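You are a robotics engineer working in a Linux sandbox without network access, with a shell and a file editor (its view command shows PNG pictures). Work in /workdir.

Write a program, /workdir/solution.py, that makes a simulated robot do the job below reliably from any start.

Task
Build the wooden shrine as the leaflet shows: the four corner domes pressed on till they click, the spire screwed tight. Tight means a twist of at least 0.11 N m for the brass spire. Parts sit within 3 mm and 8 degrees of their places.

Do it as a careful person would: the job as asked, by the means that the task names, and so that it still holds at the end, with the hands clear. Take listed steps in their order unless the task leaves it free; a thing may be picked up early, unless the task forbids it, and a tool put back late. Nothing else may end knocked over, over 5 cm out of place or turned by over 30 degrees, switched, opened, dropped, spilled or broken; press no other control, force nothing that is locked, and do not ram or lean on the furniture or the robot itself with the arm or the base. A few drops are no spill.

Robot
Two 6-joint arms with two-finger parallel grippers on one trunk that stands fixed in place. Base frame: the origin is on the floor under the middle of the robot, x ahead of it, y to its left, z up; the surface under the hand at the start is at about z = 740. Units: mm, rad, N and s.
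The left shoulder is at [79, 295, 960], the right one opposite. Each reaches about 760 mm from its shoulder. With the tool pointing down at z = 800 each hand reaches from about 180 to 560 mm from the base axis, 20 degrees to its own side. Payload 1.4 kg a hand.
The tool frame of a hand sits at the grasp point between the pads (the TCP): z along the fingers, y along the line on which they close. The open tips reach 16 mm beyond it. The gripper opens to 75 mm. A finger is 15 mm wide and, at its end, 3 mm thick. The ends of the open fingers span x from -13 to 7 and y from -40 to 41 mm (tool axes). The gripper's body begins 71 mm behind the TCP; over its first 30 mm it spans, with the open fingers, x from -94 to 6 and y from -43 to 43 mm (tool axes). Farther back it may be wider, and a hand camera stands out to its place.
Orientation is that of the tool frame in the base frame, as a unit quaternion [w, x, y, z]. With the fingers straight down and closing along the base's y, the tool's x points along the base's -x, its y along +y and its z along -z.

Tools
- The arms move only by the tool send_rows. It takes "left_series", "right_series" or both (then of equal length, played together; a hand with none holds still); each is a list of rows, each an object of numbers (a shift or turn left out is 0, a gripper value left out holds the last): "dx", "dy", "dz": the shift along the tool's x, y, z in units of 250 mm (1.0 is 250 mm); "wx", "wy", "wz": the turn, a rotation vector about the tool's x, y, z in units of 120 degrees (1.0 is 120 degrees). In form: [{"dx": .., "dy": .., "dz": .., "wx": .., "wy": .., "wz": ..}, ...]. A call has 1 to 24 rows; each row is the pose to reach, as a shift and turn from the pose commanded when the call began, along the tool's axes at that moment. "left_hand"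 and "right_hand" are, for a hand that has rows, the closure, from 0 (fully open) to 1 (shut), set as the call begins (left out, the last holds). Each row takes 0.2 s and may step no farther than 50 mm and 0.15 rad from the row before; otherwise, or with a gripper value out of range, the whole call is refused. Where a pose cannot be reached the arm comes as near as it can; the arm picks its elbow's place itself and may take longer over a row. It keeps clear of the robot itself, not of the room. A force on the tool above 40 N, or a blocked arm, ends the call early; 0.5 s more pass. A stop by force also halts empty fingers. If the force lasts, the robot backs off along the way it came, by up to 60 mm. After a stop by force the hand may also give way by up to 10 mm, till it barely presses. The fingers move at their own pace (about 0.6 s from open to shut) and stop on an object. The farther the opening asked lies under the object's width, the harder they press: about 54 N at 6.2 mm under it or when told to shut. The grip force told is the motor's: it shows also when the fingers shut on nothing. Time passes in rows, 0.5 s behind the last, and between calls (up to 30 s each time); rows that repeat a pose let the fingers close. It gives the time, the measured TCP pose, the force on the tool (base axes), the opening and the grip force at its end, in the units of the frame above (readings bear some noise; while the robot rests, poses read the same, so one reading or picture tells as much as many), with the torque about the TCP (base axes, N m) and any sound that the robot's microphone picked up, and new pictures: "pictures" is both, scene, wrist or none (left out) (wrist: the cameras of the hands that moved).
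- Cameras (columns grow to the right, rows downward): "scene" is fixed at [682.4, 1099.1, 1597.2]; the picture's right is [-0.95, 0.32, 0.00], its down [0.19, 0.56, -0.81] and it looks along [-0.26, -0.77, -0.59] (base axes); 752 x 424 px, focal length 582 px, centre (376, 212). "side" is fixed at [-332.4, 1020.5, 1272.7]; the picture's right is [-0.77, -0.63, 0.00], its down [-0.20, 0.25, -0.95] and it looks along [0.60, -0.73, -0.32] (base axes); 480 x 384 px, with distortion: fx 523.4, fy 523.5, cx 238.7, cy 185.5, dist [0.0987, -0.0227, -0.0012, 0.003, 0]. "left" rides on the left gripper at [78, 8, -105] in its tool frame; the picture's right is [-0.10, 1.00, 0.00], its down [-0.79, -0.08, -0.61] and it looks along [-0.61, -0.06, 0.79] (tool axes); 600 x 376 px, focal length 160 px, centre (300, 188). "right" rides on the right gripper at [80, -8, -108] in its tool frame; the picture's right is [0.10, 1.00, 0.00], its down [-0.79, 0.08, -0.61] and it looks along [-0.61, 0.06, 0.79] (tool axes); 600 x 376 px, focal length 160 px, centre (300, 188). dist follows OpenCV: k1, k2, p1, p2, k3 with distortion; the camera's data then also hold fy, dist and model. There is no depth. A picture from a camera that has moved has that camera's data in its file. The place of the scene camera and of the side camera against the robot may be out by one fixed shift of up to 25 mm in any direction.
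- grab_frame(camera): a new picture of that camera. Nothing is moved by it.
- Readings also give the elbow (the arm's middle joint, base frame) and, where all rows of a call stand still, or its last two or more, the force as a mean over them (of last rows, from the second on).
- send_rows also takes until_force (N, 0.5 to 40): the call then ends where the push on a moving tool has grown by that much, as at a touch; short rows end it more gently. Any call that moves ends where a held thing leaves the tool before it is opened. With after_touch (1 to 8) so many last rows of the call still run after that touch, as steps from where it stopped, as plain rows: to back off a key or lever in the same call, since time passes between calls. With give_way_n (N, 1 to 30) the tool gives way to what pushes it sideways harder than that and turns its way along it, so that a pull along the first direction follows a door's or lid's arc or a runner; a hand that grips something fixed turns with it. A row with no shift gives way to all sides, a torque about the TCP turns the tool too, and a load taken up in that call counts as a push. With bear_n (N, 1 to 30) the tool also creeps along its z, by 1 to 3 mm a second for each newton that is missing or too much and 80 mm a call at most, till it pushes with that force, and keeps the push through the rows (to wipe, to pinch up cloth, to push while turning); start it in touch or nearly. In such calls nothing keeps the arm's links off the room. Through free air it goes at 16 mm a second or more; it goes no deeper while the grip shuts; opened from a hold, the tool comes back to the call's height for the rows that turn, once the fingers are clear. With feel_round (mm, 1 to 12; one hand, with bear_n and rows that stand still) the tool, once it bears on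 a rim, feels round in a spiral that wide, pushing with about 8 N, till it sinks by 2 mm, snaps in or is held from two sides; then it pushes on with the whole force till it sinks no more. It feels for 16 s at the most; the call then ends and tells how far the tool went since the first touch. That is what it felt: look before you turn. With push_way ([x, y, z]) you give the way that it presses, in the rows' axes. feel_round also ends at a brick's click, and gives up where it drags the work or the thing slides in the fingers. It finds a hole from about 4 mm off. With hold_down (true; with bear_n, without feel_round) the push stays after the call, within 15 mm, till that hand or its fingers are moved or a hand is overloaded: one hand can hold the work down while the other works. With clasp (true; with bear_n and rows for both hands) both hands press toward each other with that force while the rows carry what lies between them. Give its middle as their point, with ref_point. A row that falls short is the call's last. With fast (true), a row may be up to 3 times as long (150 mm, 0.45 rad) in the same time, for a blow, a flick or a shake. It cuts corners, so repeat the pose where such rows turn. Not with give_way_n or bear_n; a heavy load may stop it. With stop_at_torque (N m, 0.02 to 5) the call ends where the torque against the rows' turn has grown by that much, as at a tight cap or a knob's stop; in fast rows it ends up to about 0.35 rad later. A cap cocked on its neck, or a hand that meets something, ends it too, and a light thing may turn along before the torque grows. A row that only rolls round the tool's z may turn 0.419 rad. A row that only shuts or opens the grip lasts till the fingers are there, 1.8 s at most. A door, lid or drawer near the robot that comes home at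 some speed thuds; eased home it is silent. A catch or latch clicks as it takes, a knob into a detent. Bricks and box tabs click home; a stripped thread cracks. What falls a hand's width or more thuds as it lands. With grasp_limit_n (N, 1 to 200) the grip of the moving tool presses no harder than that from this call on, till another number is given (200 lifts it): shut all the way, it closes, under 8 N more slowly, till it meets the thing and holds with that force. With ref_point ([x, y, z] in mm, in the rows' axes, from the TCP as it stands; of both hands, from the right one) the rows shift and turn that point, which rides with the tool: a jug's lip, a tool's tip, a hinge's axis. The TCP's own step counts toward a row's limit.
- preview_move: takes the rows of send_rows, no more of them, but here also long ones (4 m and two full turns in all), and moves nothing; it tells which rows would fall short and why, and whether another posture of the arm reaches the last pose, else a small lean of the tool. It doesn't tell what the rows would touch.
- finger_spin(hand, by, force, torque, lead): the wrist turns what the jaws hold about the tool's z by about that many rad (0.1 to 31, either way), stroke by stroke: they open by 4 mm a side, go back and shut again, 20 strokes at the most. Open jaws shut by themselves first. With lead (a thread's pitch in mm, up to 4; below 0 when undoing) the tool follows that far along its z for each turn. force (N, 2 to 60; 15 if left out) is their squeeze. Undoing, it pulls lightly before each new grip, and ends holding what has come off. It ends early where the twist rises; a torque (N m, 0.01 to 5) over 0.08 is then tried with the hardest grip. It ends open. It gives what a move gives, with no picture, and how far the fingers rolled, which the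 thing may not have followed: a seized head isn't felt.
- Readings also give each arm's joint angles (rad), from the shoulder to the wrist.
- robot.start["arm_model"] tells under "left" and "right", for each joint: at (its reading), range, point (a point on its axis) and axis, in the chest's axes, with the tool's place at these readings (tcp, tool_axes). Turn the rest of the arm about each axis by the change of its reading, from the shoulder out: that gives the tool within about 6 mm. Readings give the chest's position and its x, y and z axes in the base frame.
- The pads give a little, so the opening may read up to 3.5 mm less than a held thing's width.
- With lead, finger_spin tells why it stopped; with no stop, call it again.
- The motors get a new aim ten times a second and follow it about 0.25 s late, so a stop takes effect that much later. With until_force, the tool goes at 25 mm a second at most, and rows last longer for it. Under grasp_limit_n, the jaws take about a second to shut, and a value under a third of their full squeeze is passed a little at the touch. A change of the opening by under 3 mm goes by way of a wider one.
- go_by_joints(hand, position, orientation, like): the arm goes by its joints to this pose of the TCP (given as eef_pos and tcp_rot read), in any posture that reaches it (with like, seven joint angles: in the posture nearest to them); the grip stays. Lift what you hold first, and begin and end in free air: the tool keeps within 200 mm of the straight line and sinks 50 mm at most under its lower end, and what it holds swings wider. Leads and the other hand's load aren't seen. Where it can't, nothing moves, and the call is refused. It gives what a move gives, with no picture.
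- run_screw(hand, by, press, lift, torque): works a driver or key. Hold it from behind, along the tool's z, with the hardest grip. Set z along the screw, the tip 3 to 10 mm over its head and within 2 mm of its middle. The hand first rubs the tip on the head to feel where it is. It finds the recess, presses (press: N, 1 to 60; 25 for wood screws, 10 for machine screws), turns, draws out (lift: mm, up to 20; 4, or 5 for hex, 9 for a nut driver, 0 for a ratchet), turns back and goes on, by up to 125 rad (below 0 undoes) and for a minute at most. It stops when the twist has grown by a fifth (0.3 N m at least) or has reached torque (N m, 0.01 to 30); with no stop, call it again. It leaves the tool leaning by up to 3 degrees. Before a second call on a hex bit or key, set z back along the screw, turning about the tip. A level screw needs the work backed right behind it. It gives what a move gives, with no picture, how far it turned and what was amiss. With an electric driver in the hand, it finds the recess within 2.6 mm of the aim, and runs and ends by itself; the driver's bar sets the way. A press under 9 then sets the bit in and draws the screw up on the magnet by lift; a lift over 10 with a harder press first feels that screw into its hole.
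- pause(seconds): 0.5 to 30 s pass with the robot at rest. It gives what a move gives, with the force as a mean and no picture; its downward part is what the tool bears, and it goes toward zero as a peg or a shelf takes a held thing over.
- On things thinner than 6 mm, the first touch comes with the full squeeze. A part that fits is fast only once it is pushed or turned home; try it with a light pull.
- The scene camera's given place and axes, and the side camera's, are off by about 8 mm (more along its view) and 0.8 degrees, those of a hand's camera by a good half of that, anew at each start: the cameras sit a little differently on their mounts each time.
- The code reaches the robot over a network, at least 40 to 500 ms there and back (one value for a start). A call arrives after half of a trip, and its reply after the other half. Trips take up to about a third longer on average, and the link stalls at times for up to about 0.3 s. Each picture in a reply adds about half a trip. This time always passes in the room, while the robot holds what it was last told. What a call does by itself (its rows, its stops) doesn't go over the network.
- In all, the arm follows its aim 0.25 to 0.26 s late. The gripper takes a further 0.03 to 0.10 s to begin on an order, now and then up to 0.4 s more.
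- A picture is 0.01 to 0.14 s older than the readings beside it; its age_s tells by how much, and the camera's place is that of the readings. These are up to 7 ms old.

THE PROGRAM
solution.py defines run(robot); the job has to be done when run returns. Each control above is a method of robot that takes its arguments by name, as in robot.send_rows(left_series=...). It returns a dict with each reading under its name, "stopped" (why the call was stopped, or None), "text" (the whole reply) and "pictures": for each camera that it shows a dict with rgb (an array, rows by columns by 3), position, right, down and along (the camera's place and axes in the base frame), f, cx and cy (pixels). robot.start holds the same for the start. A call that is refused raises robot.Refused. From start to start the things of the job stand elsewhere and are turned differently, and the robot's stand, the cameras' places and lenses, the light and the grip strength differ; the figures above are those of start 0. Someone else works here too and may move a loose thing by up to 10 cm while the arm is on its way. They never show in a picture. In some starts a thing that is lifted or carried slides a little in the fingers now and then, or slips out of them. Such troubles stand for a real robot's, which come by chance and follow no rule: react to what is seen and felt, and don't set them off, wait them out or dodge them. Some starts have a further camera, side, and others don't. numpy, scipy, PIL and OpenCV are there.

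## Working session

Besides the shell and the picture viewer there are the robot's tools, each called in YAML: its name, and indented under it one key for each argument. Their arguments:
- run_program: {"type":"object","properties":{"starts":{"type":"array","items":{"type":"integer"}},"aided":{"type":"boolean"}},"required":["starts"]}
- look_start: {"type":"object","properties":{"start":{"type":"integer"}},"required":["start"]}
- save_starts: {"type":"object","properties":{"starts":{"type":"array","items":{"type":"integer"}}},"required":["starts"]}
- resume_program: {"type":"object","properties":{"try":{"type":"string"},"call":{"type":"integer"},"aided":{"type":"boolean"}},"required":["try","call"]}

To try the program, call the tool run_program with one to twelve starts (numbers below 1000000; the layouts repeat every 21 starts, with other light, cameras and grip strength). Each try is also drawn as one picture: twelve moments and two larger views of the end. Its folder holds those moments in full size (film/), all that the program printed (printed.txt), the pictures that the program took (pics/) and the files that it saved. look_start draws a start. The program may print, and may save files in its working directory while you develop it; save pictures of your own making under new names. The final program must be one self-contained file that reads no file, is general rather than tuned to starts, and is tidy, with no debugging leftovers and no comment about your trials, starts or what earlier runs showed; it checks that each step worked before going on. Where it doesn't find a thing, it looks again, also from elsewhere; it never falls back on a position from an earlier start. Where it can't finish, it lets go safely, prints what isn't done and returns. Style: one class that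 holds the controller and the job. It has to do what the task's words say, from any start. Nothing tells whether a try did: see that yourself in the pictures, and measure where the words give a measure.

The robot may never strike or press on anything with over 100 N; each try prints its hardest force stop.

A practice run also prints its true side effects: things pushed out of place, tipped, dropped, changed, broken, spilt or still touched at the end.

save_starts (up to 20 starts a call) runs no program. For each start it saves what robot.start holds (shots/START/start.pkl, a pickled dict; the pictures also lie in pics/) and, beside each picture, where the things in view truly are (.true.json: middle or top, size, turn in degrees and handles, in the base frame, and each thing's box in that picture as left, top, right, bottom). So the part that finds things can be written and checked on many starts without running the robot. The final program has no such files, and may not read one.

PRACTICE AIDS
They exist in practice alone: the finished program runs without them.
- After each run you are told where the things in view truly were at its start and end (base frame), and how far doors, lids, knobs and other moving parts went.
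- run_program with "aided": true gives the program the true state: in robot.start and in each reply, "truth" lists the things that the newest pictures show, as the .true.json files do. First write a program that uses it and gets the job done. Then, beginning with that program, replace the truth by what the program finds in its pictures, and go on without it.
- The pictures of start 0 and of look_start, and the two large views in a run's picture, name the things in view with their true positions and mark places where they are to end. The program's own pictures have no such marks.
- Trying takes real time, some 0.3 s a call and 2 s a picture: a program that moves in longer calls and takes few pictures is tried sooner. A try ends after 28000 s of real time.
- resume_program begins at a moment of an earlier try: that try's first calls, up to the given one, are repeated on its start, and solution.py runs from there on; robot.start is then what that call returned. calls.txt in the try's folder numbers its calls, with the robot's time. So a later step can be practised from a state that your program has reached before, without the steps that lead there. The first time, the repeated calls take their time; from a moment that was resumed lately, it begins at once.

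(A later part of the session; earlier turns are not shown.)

View /workdir/v/a.png

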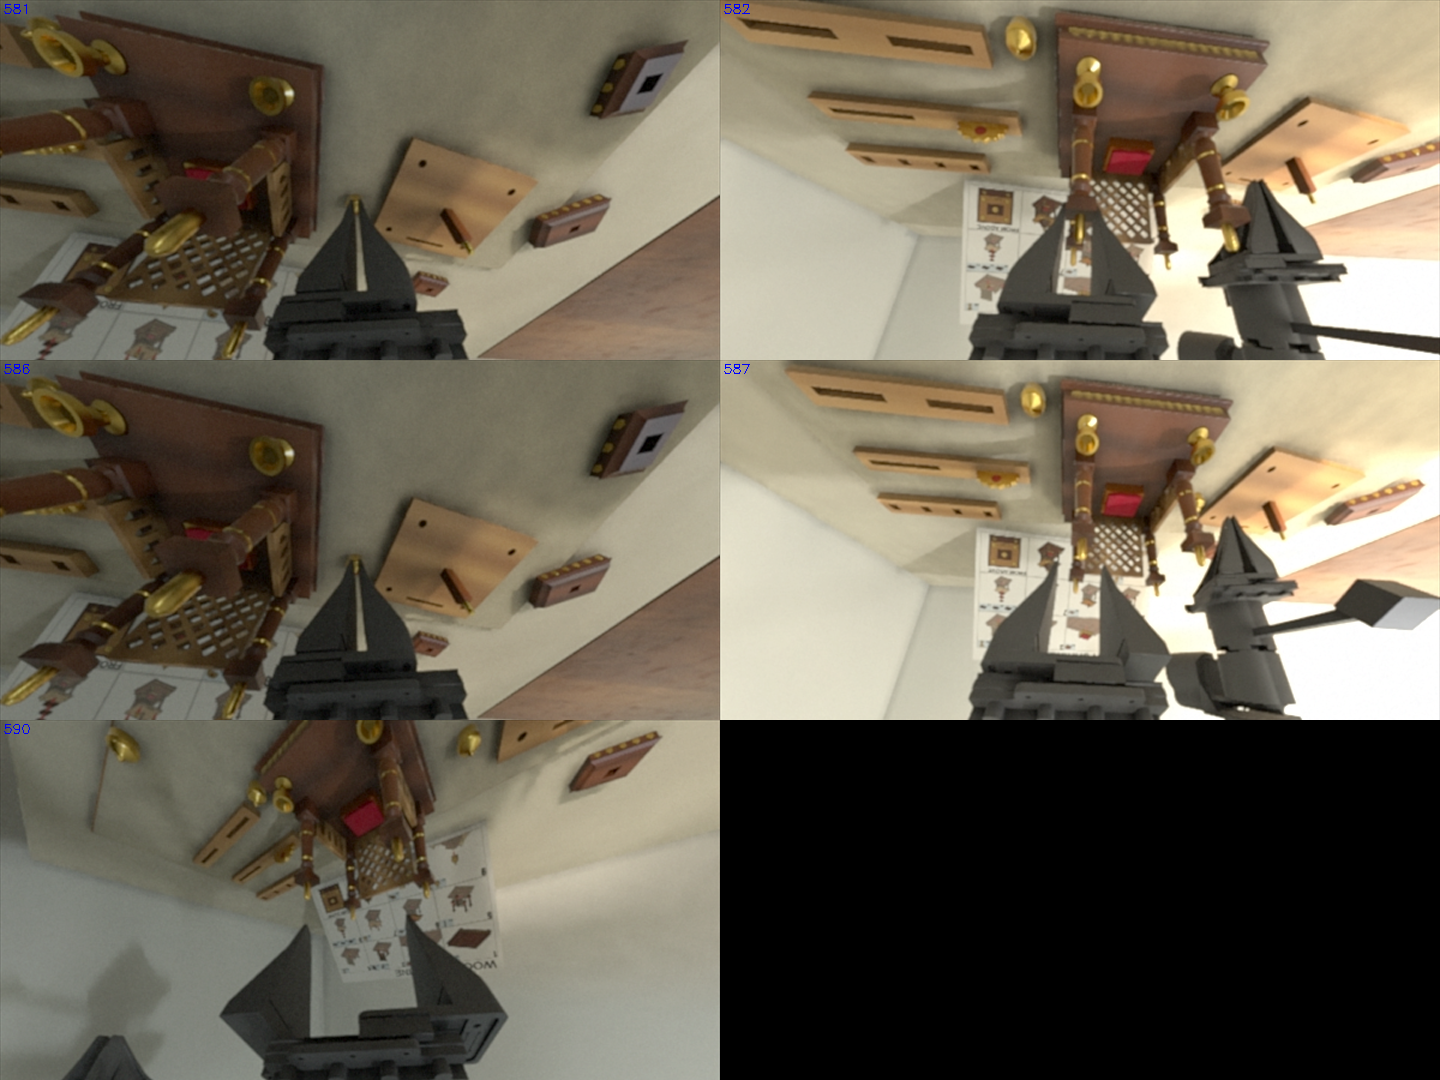

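```bash
cd /workdir/dev; cat src/h_job.py; cat src/g_handle.py
```

```text
    # The job.

    def rehearse(self, place):
        """How awkward the steps would be with the plinth at this pose, wherever the loose parts may lie."""
        kept = [(thing, thing.parent, thing.local) for thing in self.things]
        for part in self.parts:
            part.local = part.local if part.parent else None
        self.plinth.local, total = place, 0
        for part, step in zip(self.parts, self.steps):
            sort, target = part.kind, self.place(step.base) @ step.goal
            costs = self.reach_costs(sort, target[None], step.depth + 6)[0]
            if sort.symmetry < ROUND:
                self.add_crowding(costs, part, target, step.depth + 6)
            if part.parent:
                costs = by_family(sort, costs) + by_family(sort, self.hold_costs(part, self.place(part), 20))
            else:
                costs = costs[:, (target @ sort.holds)[:, 2, 2] < -0.72]
            total += np.clip(costs.min() - 3, 0, 8 if sort is PILLAR else 40)
            part.parent, part.local = step.base, step.goal
        for thing, parent, local in kept:
            thing.parent, thing.local = parent, local
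        return total

    def in_the_way(self, place):
        """The things that the plinth would meet as it slides to a pose."""
        body = moved(pose(6 * Z) @ between(self.plinth.local, place, 15, 0.15), PLINTH.blocks)
        return [thing for thing in self.known() if thing is not self.plinth
                and gaps(body, moved(self.place(thing), thing.kind.blocks), 10).min() < (4 if thing is self.board else 9)]

    def choose_site(self, home):
        """The pose for the plinth, within a short slide of where it first stood, at which the steps are easiest."""
        options = [(self.rehearse(self.plinth.local) - LEG_COST, self.plinth.local)]
        shifts = [0 * X, *moved(about(Z, np.arange(90, 271, 45) * DEG), 42 * X)]
        for shift, yaw in product(shifts, (0, -12, 12, -24, 24)) if options[0][0] > 0 else ():
            place = pose(shift) @ home @ about(Z, yaw * DEG)
            blockers = self.in_the_way(place)
            if self.board not in blockers and self.beyond_board(moved(place, PLINTH.blocks)).max() < 5:
                options.append((self.rehearse(place) + abs(yaw) / 12 + 4 * len(blockers), place))
        return min(options, key=lambda option: option[0])[1]

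    def lay_aside(self, part, spot):
        leg = self.plan(part, self.steps[self.parts.index(part)], spot)
        if leg is None:
            raise RuntimeError(f'the {part.kind.name} cannot be laid aside')
        self.carry(part, leg)

    def slide_plinth(self, place):
        if len(between(self.plinth.local, place, 8, 0.08)) > 1:
            for part in self.in_the_way(place):
                if part in self.parts:
                    self.lay_aside(part, place[:3, 3])
            start, leg = self.plinth.local, self.plan(self.plinth, record(base=None, goal=place, depth=0))
            if leg is None:
                raise RuntimeError('the plinth is out of reach')
            self.take(self.plinth, leg)
            try:
                self.steer(leg.arm, place @ inverse(start) @ self.tool(leg.arm), within=4)
            finally:
                leg.arm.trim = np.zeros(6)
                self.let_go(leg.arm, None)
                self.register(self.plinth, self.plinth.local, [self.snap(leg.arm)])

    def make_room(self, part):
        """Brings a part within reach, by laying aside the fewest parts that are in the way or else by shifting it."""
        spot = self.middle(part)
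        others = [other for other in self.parts if other is not part and other.local is not None
                  and other.parent in (None, self.board) and other.kind not in PLATES]
        others = sorted(others, key=lambda other: norm(self.middle(other) - spot))[:5]
        group = min((group for count in range(5) for group in combinations(others, count)),
                    key=lambda group: self.hold_costs(part, self.place(part), 20, *group).min() + LEG_COST * len(group))
        if len(group) != 1 and part.parent is None and (stroke := self.plan_rake(part)):
            return self.rake(part, stroke)
        if not group:
            self.lose(part, 'is out of reach')
        for other in group:
            self.lay_aside(other, spot)

    def choose(self, step):
        """The free part of the step's kind that is nearest to its place. A missing one is searched for."""
        used = [other.part for other in self.steps if other.done]
        free = [part for part in self.parts if part.kind is step.kind and part not in used]
        if all(part.local is None for part in free) and step.searches < 2:
            step.searches += 1
            self.search(free[:1])
        free = [part for part in free if part.local is not None]
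        if not free:
            raise RuntimeError(f'the {step.kind.name} is nowhere to be seen')
        return min(free, key=lambda part: norm(self.place(part)[:3, 3] - (self.place(step.base) @ step.goal)[:3, 3]))

    def do_step(self, step):
        """Brings a part to the step's place, in as many legs as it takes, till it is seen to sit there."""
        for _ in range(7):
            part = step.part = self.choose(step)
            miss = self.misfit(part, step)
            if miss.sits or step.turned and part.parent is step.base:
                self.assume(part, step.base, miss.goal, spread_about(np.eye(4), 0.4, 0.3))
                if step.kind is SPIRE:
                    self.screw(step)
                step.done = True
                return
            if part.parent is step.base and abs(miss.above) < 2.5:
                self.reseat(step)
            elif leg := self.plan(part, step):
                self.carry(part, leg)
            else:
                self.make_room(part)
        raise RuntimeError(f'the {step.kind.name} does not sit right')

    def fasten_domes(self):
        """Presses the fitted domes once more, the latest first, while one has not clicked or has popped off again."""
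        fitted = [step for step in self.steps if step.kind is DOME and step.done]
        for step in fitted[::-1]:
            if self.snaps - self.pops < len(fitted) and step.done:
                self.persist(self.reseat, step, attempts=2)

    def review(self):
        """Looks from two sides at the fitted parts that can still be mended. The step of a shifted one is open again."""
        fitted = [step for step in self.steps if step.done
                  and (step.kind in (LAMP, DOME, CREST) or self.roof.parent is not self.plinth)]
        for step in fitted:
            self.doubt(step.part, self.leeway(step.part) / 4)
        things = self.plinth, *[step.part for step in fitted]
        scores = [self.inspect(self.middle(self.plinth) + 80 * Z, 270, (-0.8, side, 0.7), *things) for side in (0.6, -0.6)]
        for step, marks in zip(fitted, zip(*[view[1:] for view in scores if (view[0] or 0) > 0.4])):
            step.done = self.misfit(step.part, step).sits
            if not self.shows(step.part, marks):
                self.forget(step.part)

    def free_hands(self):
        """Ends what the hands were doing when a setback came."""
        for arm in self.arms:
            if arm.held:
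                self.grip(arm, 0)
                self.check_grip(arm)
                self.deliver(arm)
            elif arm.engaged:
                self.grip(arm, max(arm.opening, arm.leg.opening if arm.leg else 0))
                self.draw_back(arm)

    def persist(self, task, *arguments, attempts=8):
        """Takes a task up again after each setback, shunning the hand's pose at it. Tells whether it has been done."""
        self.snags = []
        for _ in range(attempts):
            try:
                self.free_hands()
                lost = [part for part in self.parts if part.haunts]
                if lost:
                    self.search(lost)
                task(*arguments)
                return True
            except RuntimeError as setback:
                print(f'Setback: {setback}.')
                self.snags += [moved(self.tool(arm), EYE) for arm in self.arms if arm.engaged]
        return False

    def survey(self):
        return (all(self.persist(self.calibrate, arm, attempts=3) for arm in self.arms)
                and self.persist(self.find_board, attempts=4) and self.persist(self.find_leaflet, attempts=4)
                and self.persist(self.find_slab, self.plinth, [DARK], 43, attempts=4)
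                and self.persist(self.search, self.parts, attempts=3))

    def build_storey(self, steps):
        """Does steps in their order. A small part that fails or shifts gets another turn after the others."""
        for _ in range(3):
            for step in steps:
                if not step.done and not self.persist(self.do_step, step) and step.kind in (ROOF, *TIERS):
                    return False
                if step.kind in (DOME, SPIRE):
                    self.fasten_domes()
            self.persist(self.review, attempts=2)
            if all(step.done for step in steps):
                return True
        return False

    def build(self):
        if not self.survey():
            return
        home = self.plinth.local
        for _ in range(2):
            self.persist(self.slide_plinth, self.choose_site(home), attempts=4)
        if self.build_storey([step for step in self.steps if step.base is self.plinth and step.kind is not ROOF]):
            self.build_storey(self.steps)
            for _ in range(2):
                self.fasten_domes()

    def finish(self):
        """Puts back what is still held, takes the hands clear and tells what is not done."""
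        for arm in self.arms:
            if arm.held:
                arm.leg.tries = PATIENCE
        for arm in self.arms:
            if not self.persist(self.park, arm, attempts=3) and arm.held:
                with suppress(RuntimeError):
                    self.let_go(arm, None)
        left = [f'the {step.kind.name} is not fitted' for step in self.steps if not step.done]
        if self.snaps - self.pops < sum(step.done for step in self.steps if step.kind is DOME):
            left.append('not every dome has clicked on')
        print('Not done: ' + '; '.join(left) + '.' if left else 'The shrine is built.')


def run(robot):
    builder = ShrineBuilder(robot)
    try:
        builder.build()
    finally:
        builder.finish()

    # Handling.

    def forget(self, part):
        leg = part.parent.leg if part.parent in self.arms else None
        part.haunts = [leg.source, (leg.step and leg.step.base, leg.goal)] if leg else [(part.parent, part.local)]
        part.parent = part.local = None
        for arm in self.arms:
            arm.held = None if arm.held is part else arm.held
        for step in self.steps:
            step.done &= step.part is not part

    def lose(self, part, why):
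        if part is not self.plinth:
            self.forget(part)
        raise RuntimeError(f'the {part.kind.name} {why}')

    def confirm(self, arm, part, needed=0.36):
        """Makes sure by sight that a part is in front of the fingers. Of a plate they see too little to tell."""
        if (self.look(arm, part)[0] or 0) < needed and part.kind not in (*PLATES, PLINTH):
            self.lose(part, 'is not where it was')

    def check_grip(self, arm):
        if arm.opening < 0.6 * arm.leg.width - 1.5:
            self.lose(arm.held, 'is not in the fingers')

    def approach(self, arm, part, local, opening):
        """Brings the tool to a pose near a part, and makes sure by sight that the part is still there."""
        expected, rolls = self.middle(part), part.parent is None and part.kind.symmetry == ROUND
        tools = self.place(part) @ local @ pose(np.outer([0, -20, -40], Z))
        self.travel(arm, self.roomiest(arm, tools, opening, 16), opening)
        self.confirm(arm, part, max(0.36, rolls * (0.54 - 0.12 * part.failures)))
        shift = norm(self.middle(part) - expected)
        if shift > 15:
            raise RuntimeError(f'the {part.kind.name} has been moved')
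        arm.engaged = True
        if shift > 4:
            self.glide(arm, self.within_reach(arm, self.place(part) @ local))

    def take(self, part, leg):
        arm = leg.arm
        arm.leg, leg.source, leg.tries, leg.snaps, leg.eyes = leg, (part.parent, part.local), 0, self.snaps, [arm]
        self.approach(arm, part, leg.hold @ STANDOFF, leg.opening)
        self.steer(arm, self.place(part) @ leg.hold @ pose(-(14 if part is self.plinth else 7) * Z), within=3, tries=2)
        if norm(self.tool(arm)[:3, 3] - (self.place(part) @ leg.hold)[:3, 3]) > 22:
            raise RuntimeError(f'the hand is held up on its way to the {part.kind.name}')
        self.confirm(arm, part, 0.2)
        self.steer(arm, self.place(part) @ leg.hold, tries=4)
        self.grip(arm, 0)
        if arm.opening < 0.6 * leg.width - 1.5:
            self.lose(part, 'was missed by the fingers')
        offset = twist(pose(-PAD) @ inverse(self.tool(arm)) @ self.place(part) @ leg.hold @ pose(PAD)) * [1, 0, 1, 0, 1, 0]
        self.assume(part, arm, pose(PAD + offset[:3], offset[3:]) @ pose(-PAD) @ inverse(leg.hold), 0)
        rock = 2 if part.kind.symmetry == ROUND else 0.5
        self.doubt(part, spread_about(inverse(part.local) @ pose(PAD), (1, 0.4, 1), (rock, 1 + rock / 2, rock)))
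        arm.held = part

    def lift(self, arm, height):
        self.steer(arm, self.within_reach(arm, pose(height * Z) @ self.tool(arm)), within=4, tries=2)
        self.check_grip(arm)
        self.look(arm, arm.held)

    def let_go(self, arm, base):
        """Eases off, opens the fingers and draws back."""
        part = arm.held
        self.glide(arm, self.tool(arm), force=0.5 + ROOF_WEIGHT * (part is self.roof))
        place = self.place(part)
        self.assume(part, base, inverse(self.place(base)) @ place, level_spread(part.kind.shape, place, 2, 3))
        arm.held = None
        self.grip(arm, arm.leg.opening)
        self.draw_back(arm)

    def draw_back(self, arm):
        arm.engaged = False
        self.glide(arm, self.within_reach(arm, pose(4 * Z) @ self.tool(arm) @ STANDOFF), pace=9)

    def set_down(self, arm):
        part, place = arm.held, arm.leg.goal
        self.travel(arm, pose(22 * Z) @ place @ inverse(part.local))
        self.look(arm, part)
        self.check_grip(arm)
        tool, point = place @ inverse(part.local), moved(part.local, part.kind.shape.middle)
        self.steer(arm, pose(7 * Z) @ tool, point, 2)
        self.glide(arm, pose(-2 * Z) @ tool, point, 1, 3)
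        self.let_go(arm, None)
        self.register(part, self.resting(part.kind, part.local))
        self.confirm(arm, part)

    def misfit(self, part, step):
        """How high a part is over a step's place, which of the like places is nearest, and whether it sits there."""
        local = inverse(self.place(step.base)) @ self.place(part)
        goals = step.goal @ about(Z, np.arange(step.kind.symmetry) * 2 * np.pi / step.kind.symmetry)
        goal = max(goals, key=lambda goal: (goal * local)[:3, :3].sum())
        shift = moved(local, step.kind.shape.middle) - moved(goal, step.kind.shape.middle)
        angle = twist(inverse(goal) @ local)[3:5 if step.kind.symmetry == ROUND else 6]
        return record(above=shift[2], goal=goal, sits=norm(shift[:2]) < 2.4 and abs(shift[2]) < 2.5 and norm(angle) < 7 * DEG)

    def over_socket(self, arm, height):
        """The tool's pose with the held part so high over its place."""
        return self.place(arm.leg.step.base) @ pose(Z * height) @ arm.leg.goal @ inverse(arm.held.local)

    def watch(self, arm):
        """Brings the other camera to the side of the fingers, from where it shows if the held part has slid."""
        other, point, across = self.other(arm), moved(self.place(arm.held), 8 * Z), self.tool(arm)[:3, 1]
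        across = across * np.sign(across @ (other.shoulder[:3, 3] - point))
        arm.leg.eyes = [other, arm] if self.face(point, 150, across + 0.5 * Z, arm.held, other) else [arm]

    def look_at_work(self, arm, part):
        return [self.look(eye, arm.leg.step.base, part)[1] for eye in arm.leg.eyes]

    def line_up(self, arm, clear):
        """Brings the held part by sight to just over its socket, by way of a height at which it is clear of it."""
        part, step = arm.held, arm.leg.step
        for number, height in enumerate((clear, step.depth + 5, step.depth + 5, None)):
            self.look_at_work(arm, part)
            self.check_grip(arm)
            miss = self.place(part)[:3, 3] - (self.over_socket(arm, step.depth + 5) @ part.local)[:3, 3]
            if number and norm(miss * [1, 1, 0.25]) < 0.3 + 1.2 * number:
                return
            if height:
                self.steer(arm, self.within_reach(arm, self.over_socket(arm, height)), part.local[:3, 3], 1.2)
        raise RuntimeError(f'the {part.kind.name} cannot be lined up')

    def sink(self, arm, tool):
        """Lowers a part that has entered its socket for as long as it follows, and gives the height that is left."""
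        part, step = arm.held, arm.leg.step
        point, up = part.local[:3, 3], self.place(step.base)[:3, 2]
        before = step.depth
        while True:
            height = (moved(self.tool(arm), point) - moved(tool, point)) @ up
            if height > before - 3 or before < step.depth and height < 3:
                return height
            if part.kind in TIERS and height < step.depth - 8 <= before:
                self.grip(arm, 0, LOOSE_GRIP)
            self.glide(arm, pose(up * (height - 9 if height > 11 else -1)) @ tool, point, 1, 4)
            before = height

    def stir(self, arm, tool):
        """Lowers the held part. Where it stalls it is circled, leaning into its socket. Tells if it has gone in."""
        step, point = arm.leg.step, arm.held.local[:3, 3]
        foot, up = moved(tool, point), self.place(step.base)[:3, 2]
        lean = 0 if step.kind is ROOF else -2.5 if step.kind in (*TIERS, DOME, SPIRE) else 2.5
        enough = step.depth - 9 if step.kind in TIERS else 3
        sight = unit(foot - moved(tool, EYE)) * [1, 1, 0]
        centre, phase, radius = np.zeros(3), self.random.uniform(0, 2 * np.pi), 1 if step.kind is ROOF else 2.2
        self.glide(arm, pose(up * (step.depth - 4)) @ tool, point, 0.3, 3)
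        for half in range(5):
            height = self.sink(arm, tool)
            if height < enough:
                return True
            inside, start = height < step.depth - 3, moved(self.tool(arm), point)
            angles = (half + np.arange(1, 8)[:, None] / 7) * np.pi
            ways = (X * np.cos(angles + phase) + Y * np.sin(angles + phase)) * ramp(angles, 0, 1.2)
            shifts = (ways + 0.5 * np.outer(ways @ sight, sight)) * (1.5 if inside else radius)
            spins = np.cross(Z, ways) * (1 if inside else lean) + Z * np.sin(2.3 * angles)
            offsets = pose(foot + centre + shifts + up * min(height - 1, step.depth), spins * DEG) @ pose(-foot)
            self.guide(arm, offsets @ tool, point, 3 if step.kind is DOME else 1.5 + inside * half / 2)
            end = moved(self.tool(arm), point)
            centre -= 0.4 * (end - foot - 0.6 * shifts[-1]) * [1, 1, 0]
            radius = min(radius * np.clip((2 + 0.7 * half) / (norm((end - start)[:2]) + 0.1), 0.7, 1.3), 4.5)
        return self.sink(arm, tool) < enough

    def insert(self, arm):
        """Comes to the held part's place from the roomiest side, and works the part in."""
        part, step = arm.held, arm.leg.step
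        clear = step.depth + (18 if part.kind in TIERS else 6)
        sides = pose([0 * X, *moved(about(Z, np.arange(8) * 45 * DEG), 15 * X)])
        tools = sides @ self.within_reach(arm, self.over_socket(arm, clear + 14))
        self.travel(arm, self.roomiest(arm, tools, arm.opening, 9))
        self.watch(arm)
        for attempt in range(4):
            arm.leg.snaps = self.snaps
            self.line_up(arm, clear)
            tool = pose(self.random.normal(0, (0.4, 0.4, 0)) * attempt) @ self.over_socket(arm, 0)
            if self.stir(arm, tool) and self.is_in(arm):
                return self.leave_fitted(arm)
            for thing in part, step.base:
                self.doubt(thing, self.leeway(thing) * (0.15 * (attempt + 1)) ** 2)
            self.lift(arm, clear + 7 - self.misfit(part, step).above)
        arm.leg.tries += 1 + (arm.leg.source[0] is None)
        raise RuntimeError(f'the {part.kind.name} does not go in')

    def press(self, arm):
        """Presses a held dome onto its pin, and tells whether it has clicked."""
        for force in (5, 8):
            if self.snaps == arm.leg.snaps:
                self.glide(arm, self.over_socket(arm, -1), arm.held.local[:3, 3], force)
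        return self.snaps > arm.leg.snaps

    def is_in(self, arm):
        if arm.held.kind is DOME:
            return self.press(arm)
        self.look_at_work(arm, arm.held)
        return self.misfit(arm.held, arm.leg.step).above < arm.leg.step.depth - 2.5

    def leave_fitted(self, arm):
        """Lets go of a part in its socket and checks that it stays."""
        part, step = arm.held, arm.leg.step
        step.turned = 0
        self.let_go(arm, step.base)
        self.assume(part, step.base, self.misfit(part, step).goal, spread_about(np.eye(4), 0.7, 1))
        if not self.shows(part, self.look_at_work(arm, part)):
            self.lose(part, 'has not stayed in its place')

    @staticmethod
    def shows(part, scores):
        """Whether the scores of some views bear out a fitted part. One view alone may take a hole for a round part."""
        scores = [score for score in scores if score is not None] or [1]
        return np.mean(scores) > 0.5 if part.kind.symmetry == ROUND else max(scores) > 0.25

    def deliver(self, arm):
        """Ends the leg of a held part. After repeated setbacks, the part goes back to where it was taken from."""
        leg = arm.leg
        leg.tries += 1
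        if leg.tries > PATIENCE:
            base, leg.goal = leg.source
            leg.step = base and record(kind=arm.held.kind, base=base, goal=leg.goal, depth=10)
        if leg.step:
            self.insert(arm)
        else:
            self.set_down(arm)

    def carry(self, part, leg):
        part.failures += 0.5
        self.take(part, leg)
        self.lift(leg.arm, 24)
        self.deliver(leg.arm)
        part.failures -= 0.5

    def reseat(self, step):
        """Presses a fitted dome home once more. Any other part is set straight between loosely closed fingers."""
        if step.part.parent is not step.base:
            raise RuntimeError(f'the {step.kind.name} has left its place')
        part, goal = step.part, self.misfit(step.part, step).goal
        self.assume(part, step.base, goal, spread_about(np.eye(4), 0.7, 1))
        leg = self.plan(part, step)
        if not leg:
            raise RuntimeError(f'the fitted {step.kind.name} cannot be pinched')
        arm, leg.step, leg.goal = leg.arm, step, goal
        if step.kind is DOME:
            self.take(part, leg)
            self.press(arm)
            return self.leave_fitted(arm)
        arm.leg = leg
        self.approach(arm, part, leg.hold @ STANDOFF, leg.opening)
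        for back, opening in ((7, leg.opening), (0, leg.width + 3)):
            self.look(arm, step.base)
            self.steer(arm, self.place(step.base) @ goal @ leg.hold @ pose(-back * Z))
            self.grip(arm, opening)
        self.grip(arm, leg.opening)
        self.draw_back(arm)
        self.assume(part, step.base, goal, spread_about(np.eye(4), 0.7, 1))

    def rake(self, part, stroke):
        """Shifts a part with a fingertip, and looks where it has got to."""
        arm, start = stroke.arm, self.place(part)
        part.failures += 0.5
        self.approach(arm, part, inverse(start) @ pose(25 * Z) @ stroke.tool, 0)
        tools = pose(moved(self.place(part) @ inverse(start), stroke.tips) - stroke.tips[0]) @ stroke.tool
        self.steer(arm, pose((7 if stroke.force else 14) * Z) @ tools[0], stroke.point, 2.5)
        for force in (stroke.force / 3, stroke.force):
            self.glide(arm, tools[0], stroke.point, force, 5)
        path = np.concatenate([between(a, b, 6, 1) for a, b in zip(tools, tools[1:])])
        self.guide(arm, path, stroke.point, stroke.force)
        for tool in tools[-1], pose(25 * Z) @ path[-1 if stroke.force else -3]:
            self.glide(arm, tool, stroke.point, 0, 5)
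        arm.engaged = False
        part.local = stroke.places[-1]
        self.forget(part)
        self.search([part])

    def plan_strokes(self, part):
        """The arm, the hold and the range of turns about the spire's axis that suit best."""
        costs = self.hold_costs(part, self.place(part), 5).reshape(2, ROUND, -1)
        worst = np.maximum.accumulate([np.roll(costs, count, 1) for count in range(11)])[1:]
        worst += 9 / np.arange(1, 11)[:, None, None, None]
        count, number, hold = np.unravel_index(worst.argmin(), (10, 2, len(SPIRE.holds)))
        if np.isinf(worst.min()):
            raise RuntimeError('the spire cannot be turned')
        return self.arms[number], SPIRE.holds[hold], (count + 1) * 15 * DEG

    def turn_spire(self, arm, step, hold, start, end, force=0):
        """Turns the hand clockwise about the spire from one angle to another, and gives the twist that it then reads."""
        angles = np.linspace(start, end, int(abs(end - start) / 0.1) + 2)[1:]
        self.guide(arm, self.place(step.part) @ about(Z, -angles) @ hold, PAD, force)
        return (arm.torque - np.cross(arm.reading[:3, :3] @ PAD, arm.force) / 1000)[2]

    def tighten(self, arm, step, hold, stroke, idle):
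        """One stroke, up to where the spire is tight. Near the end it goes slowly and bears down to steady the roof."""
        angle, force, felt = 0, 0, [0, 0, 0]
        while angle < stroke - 0.04 and np.mean(felt) < TIGHT_TWIST:
            near = felt[-1] > 0.6 * TIGHT_TWIST or 0.97 < step.turned / THREAD < 1.15
            stride, force = min(0.05 if near else 0.18, stroke - angle), min(force + 3, BEARING if near else 1)
            felt = felt[1:] + [self.turn_spire(arm, step, hold, angle, angle + stride, force) - idle]
            angle += stride
            step.turned += stride
        self.glide(arm, self.tool(arm))
        return angle, np.mean(felt) >= TIGHT_TWIST

    def screw(self, step):
        """Turns the spire stroke by stroke till the twist is well over what the same turn takes with open fingers."""
        part, stalls = step.part, 0
        arm, hold, stroke = self.plan_strokes(part)
        self.approach(arm, part, hold @ STANDOFF, 44)
        self.steer(arm, self.place(part) @ hold)
        marks, angle = np.linspace(0, stroke, 15), stroke
        idle = np.mean([self.turn_spire(arm, step, hold, *pair) for pair in zip(marks, marks[1:])][1:])
        while stalls < 3:
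            if step.turned > 2.5 * THREAD:
                raise RuntimeError('the spire does not come tight')
            self.turn_spire(arm, step, hold, angle, 0)
            self.look(arm, part, self.roof)
            self.steer(arm, self.place(part) @ hold, within=1.2)
            self.grip(arm, 0)
            if arm.opening < 15:
                self.lose(part, 'is not in the fingers')
            angle, tight = self.tighten(arm, step, hold, stroke, idle)
            stalls += tight * (1 if step.turned < 0.8 * THREAD else 3)
            part.local = pose(-Z * PITCH * angle / (2 * np.pi)) @ part.local
            self.grip(arm, 44)
        self.draw_back(arm)
        self.doubt(self.roof, 4 * self.leeway(self.roof))
```

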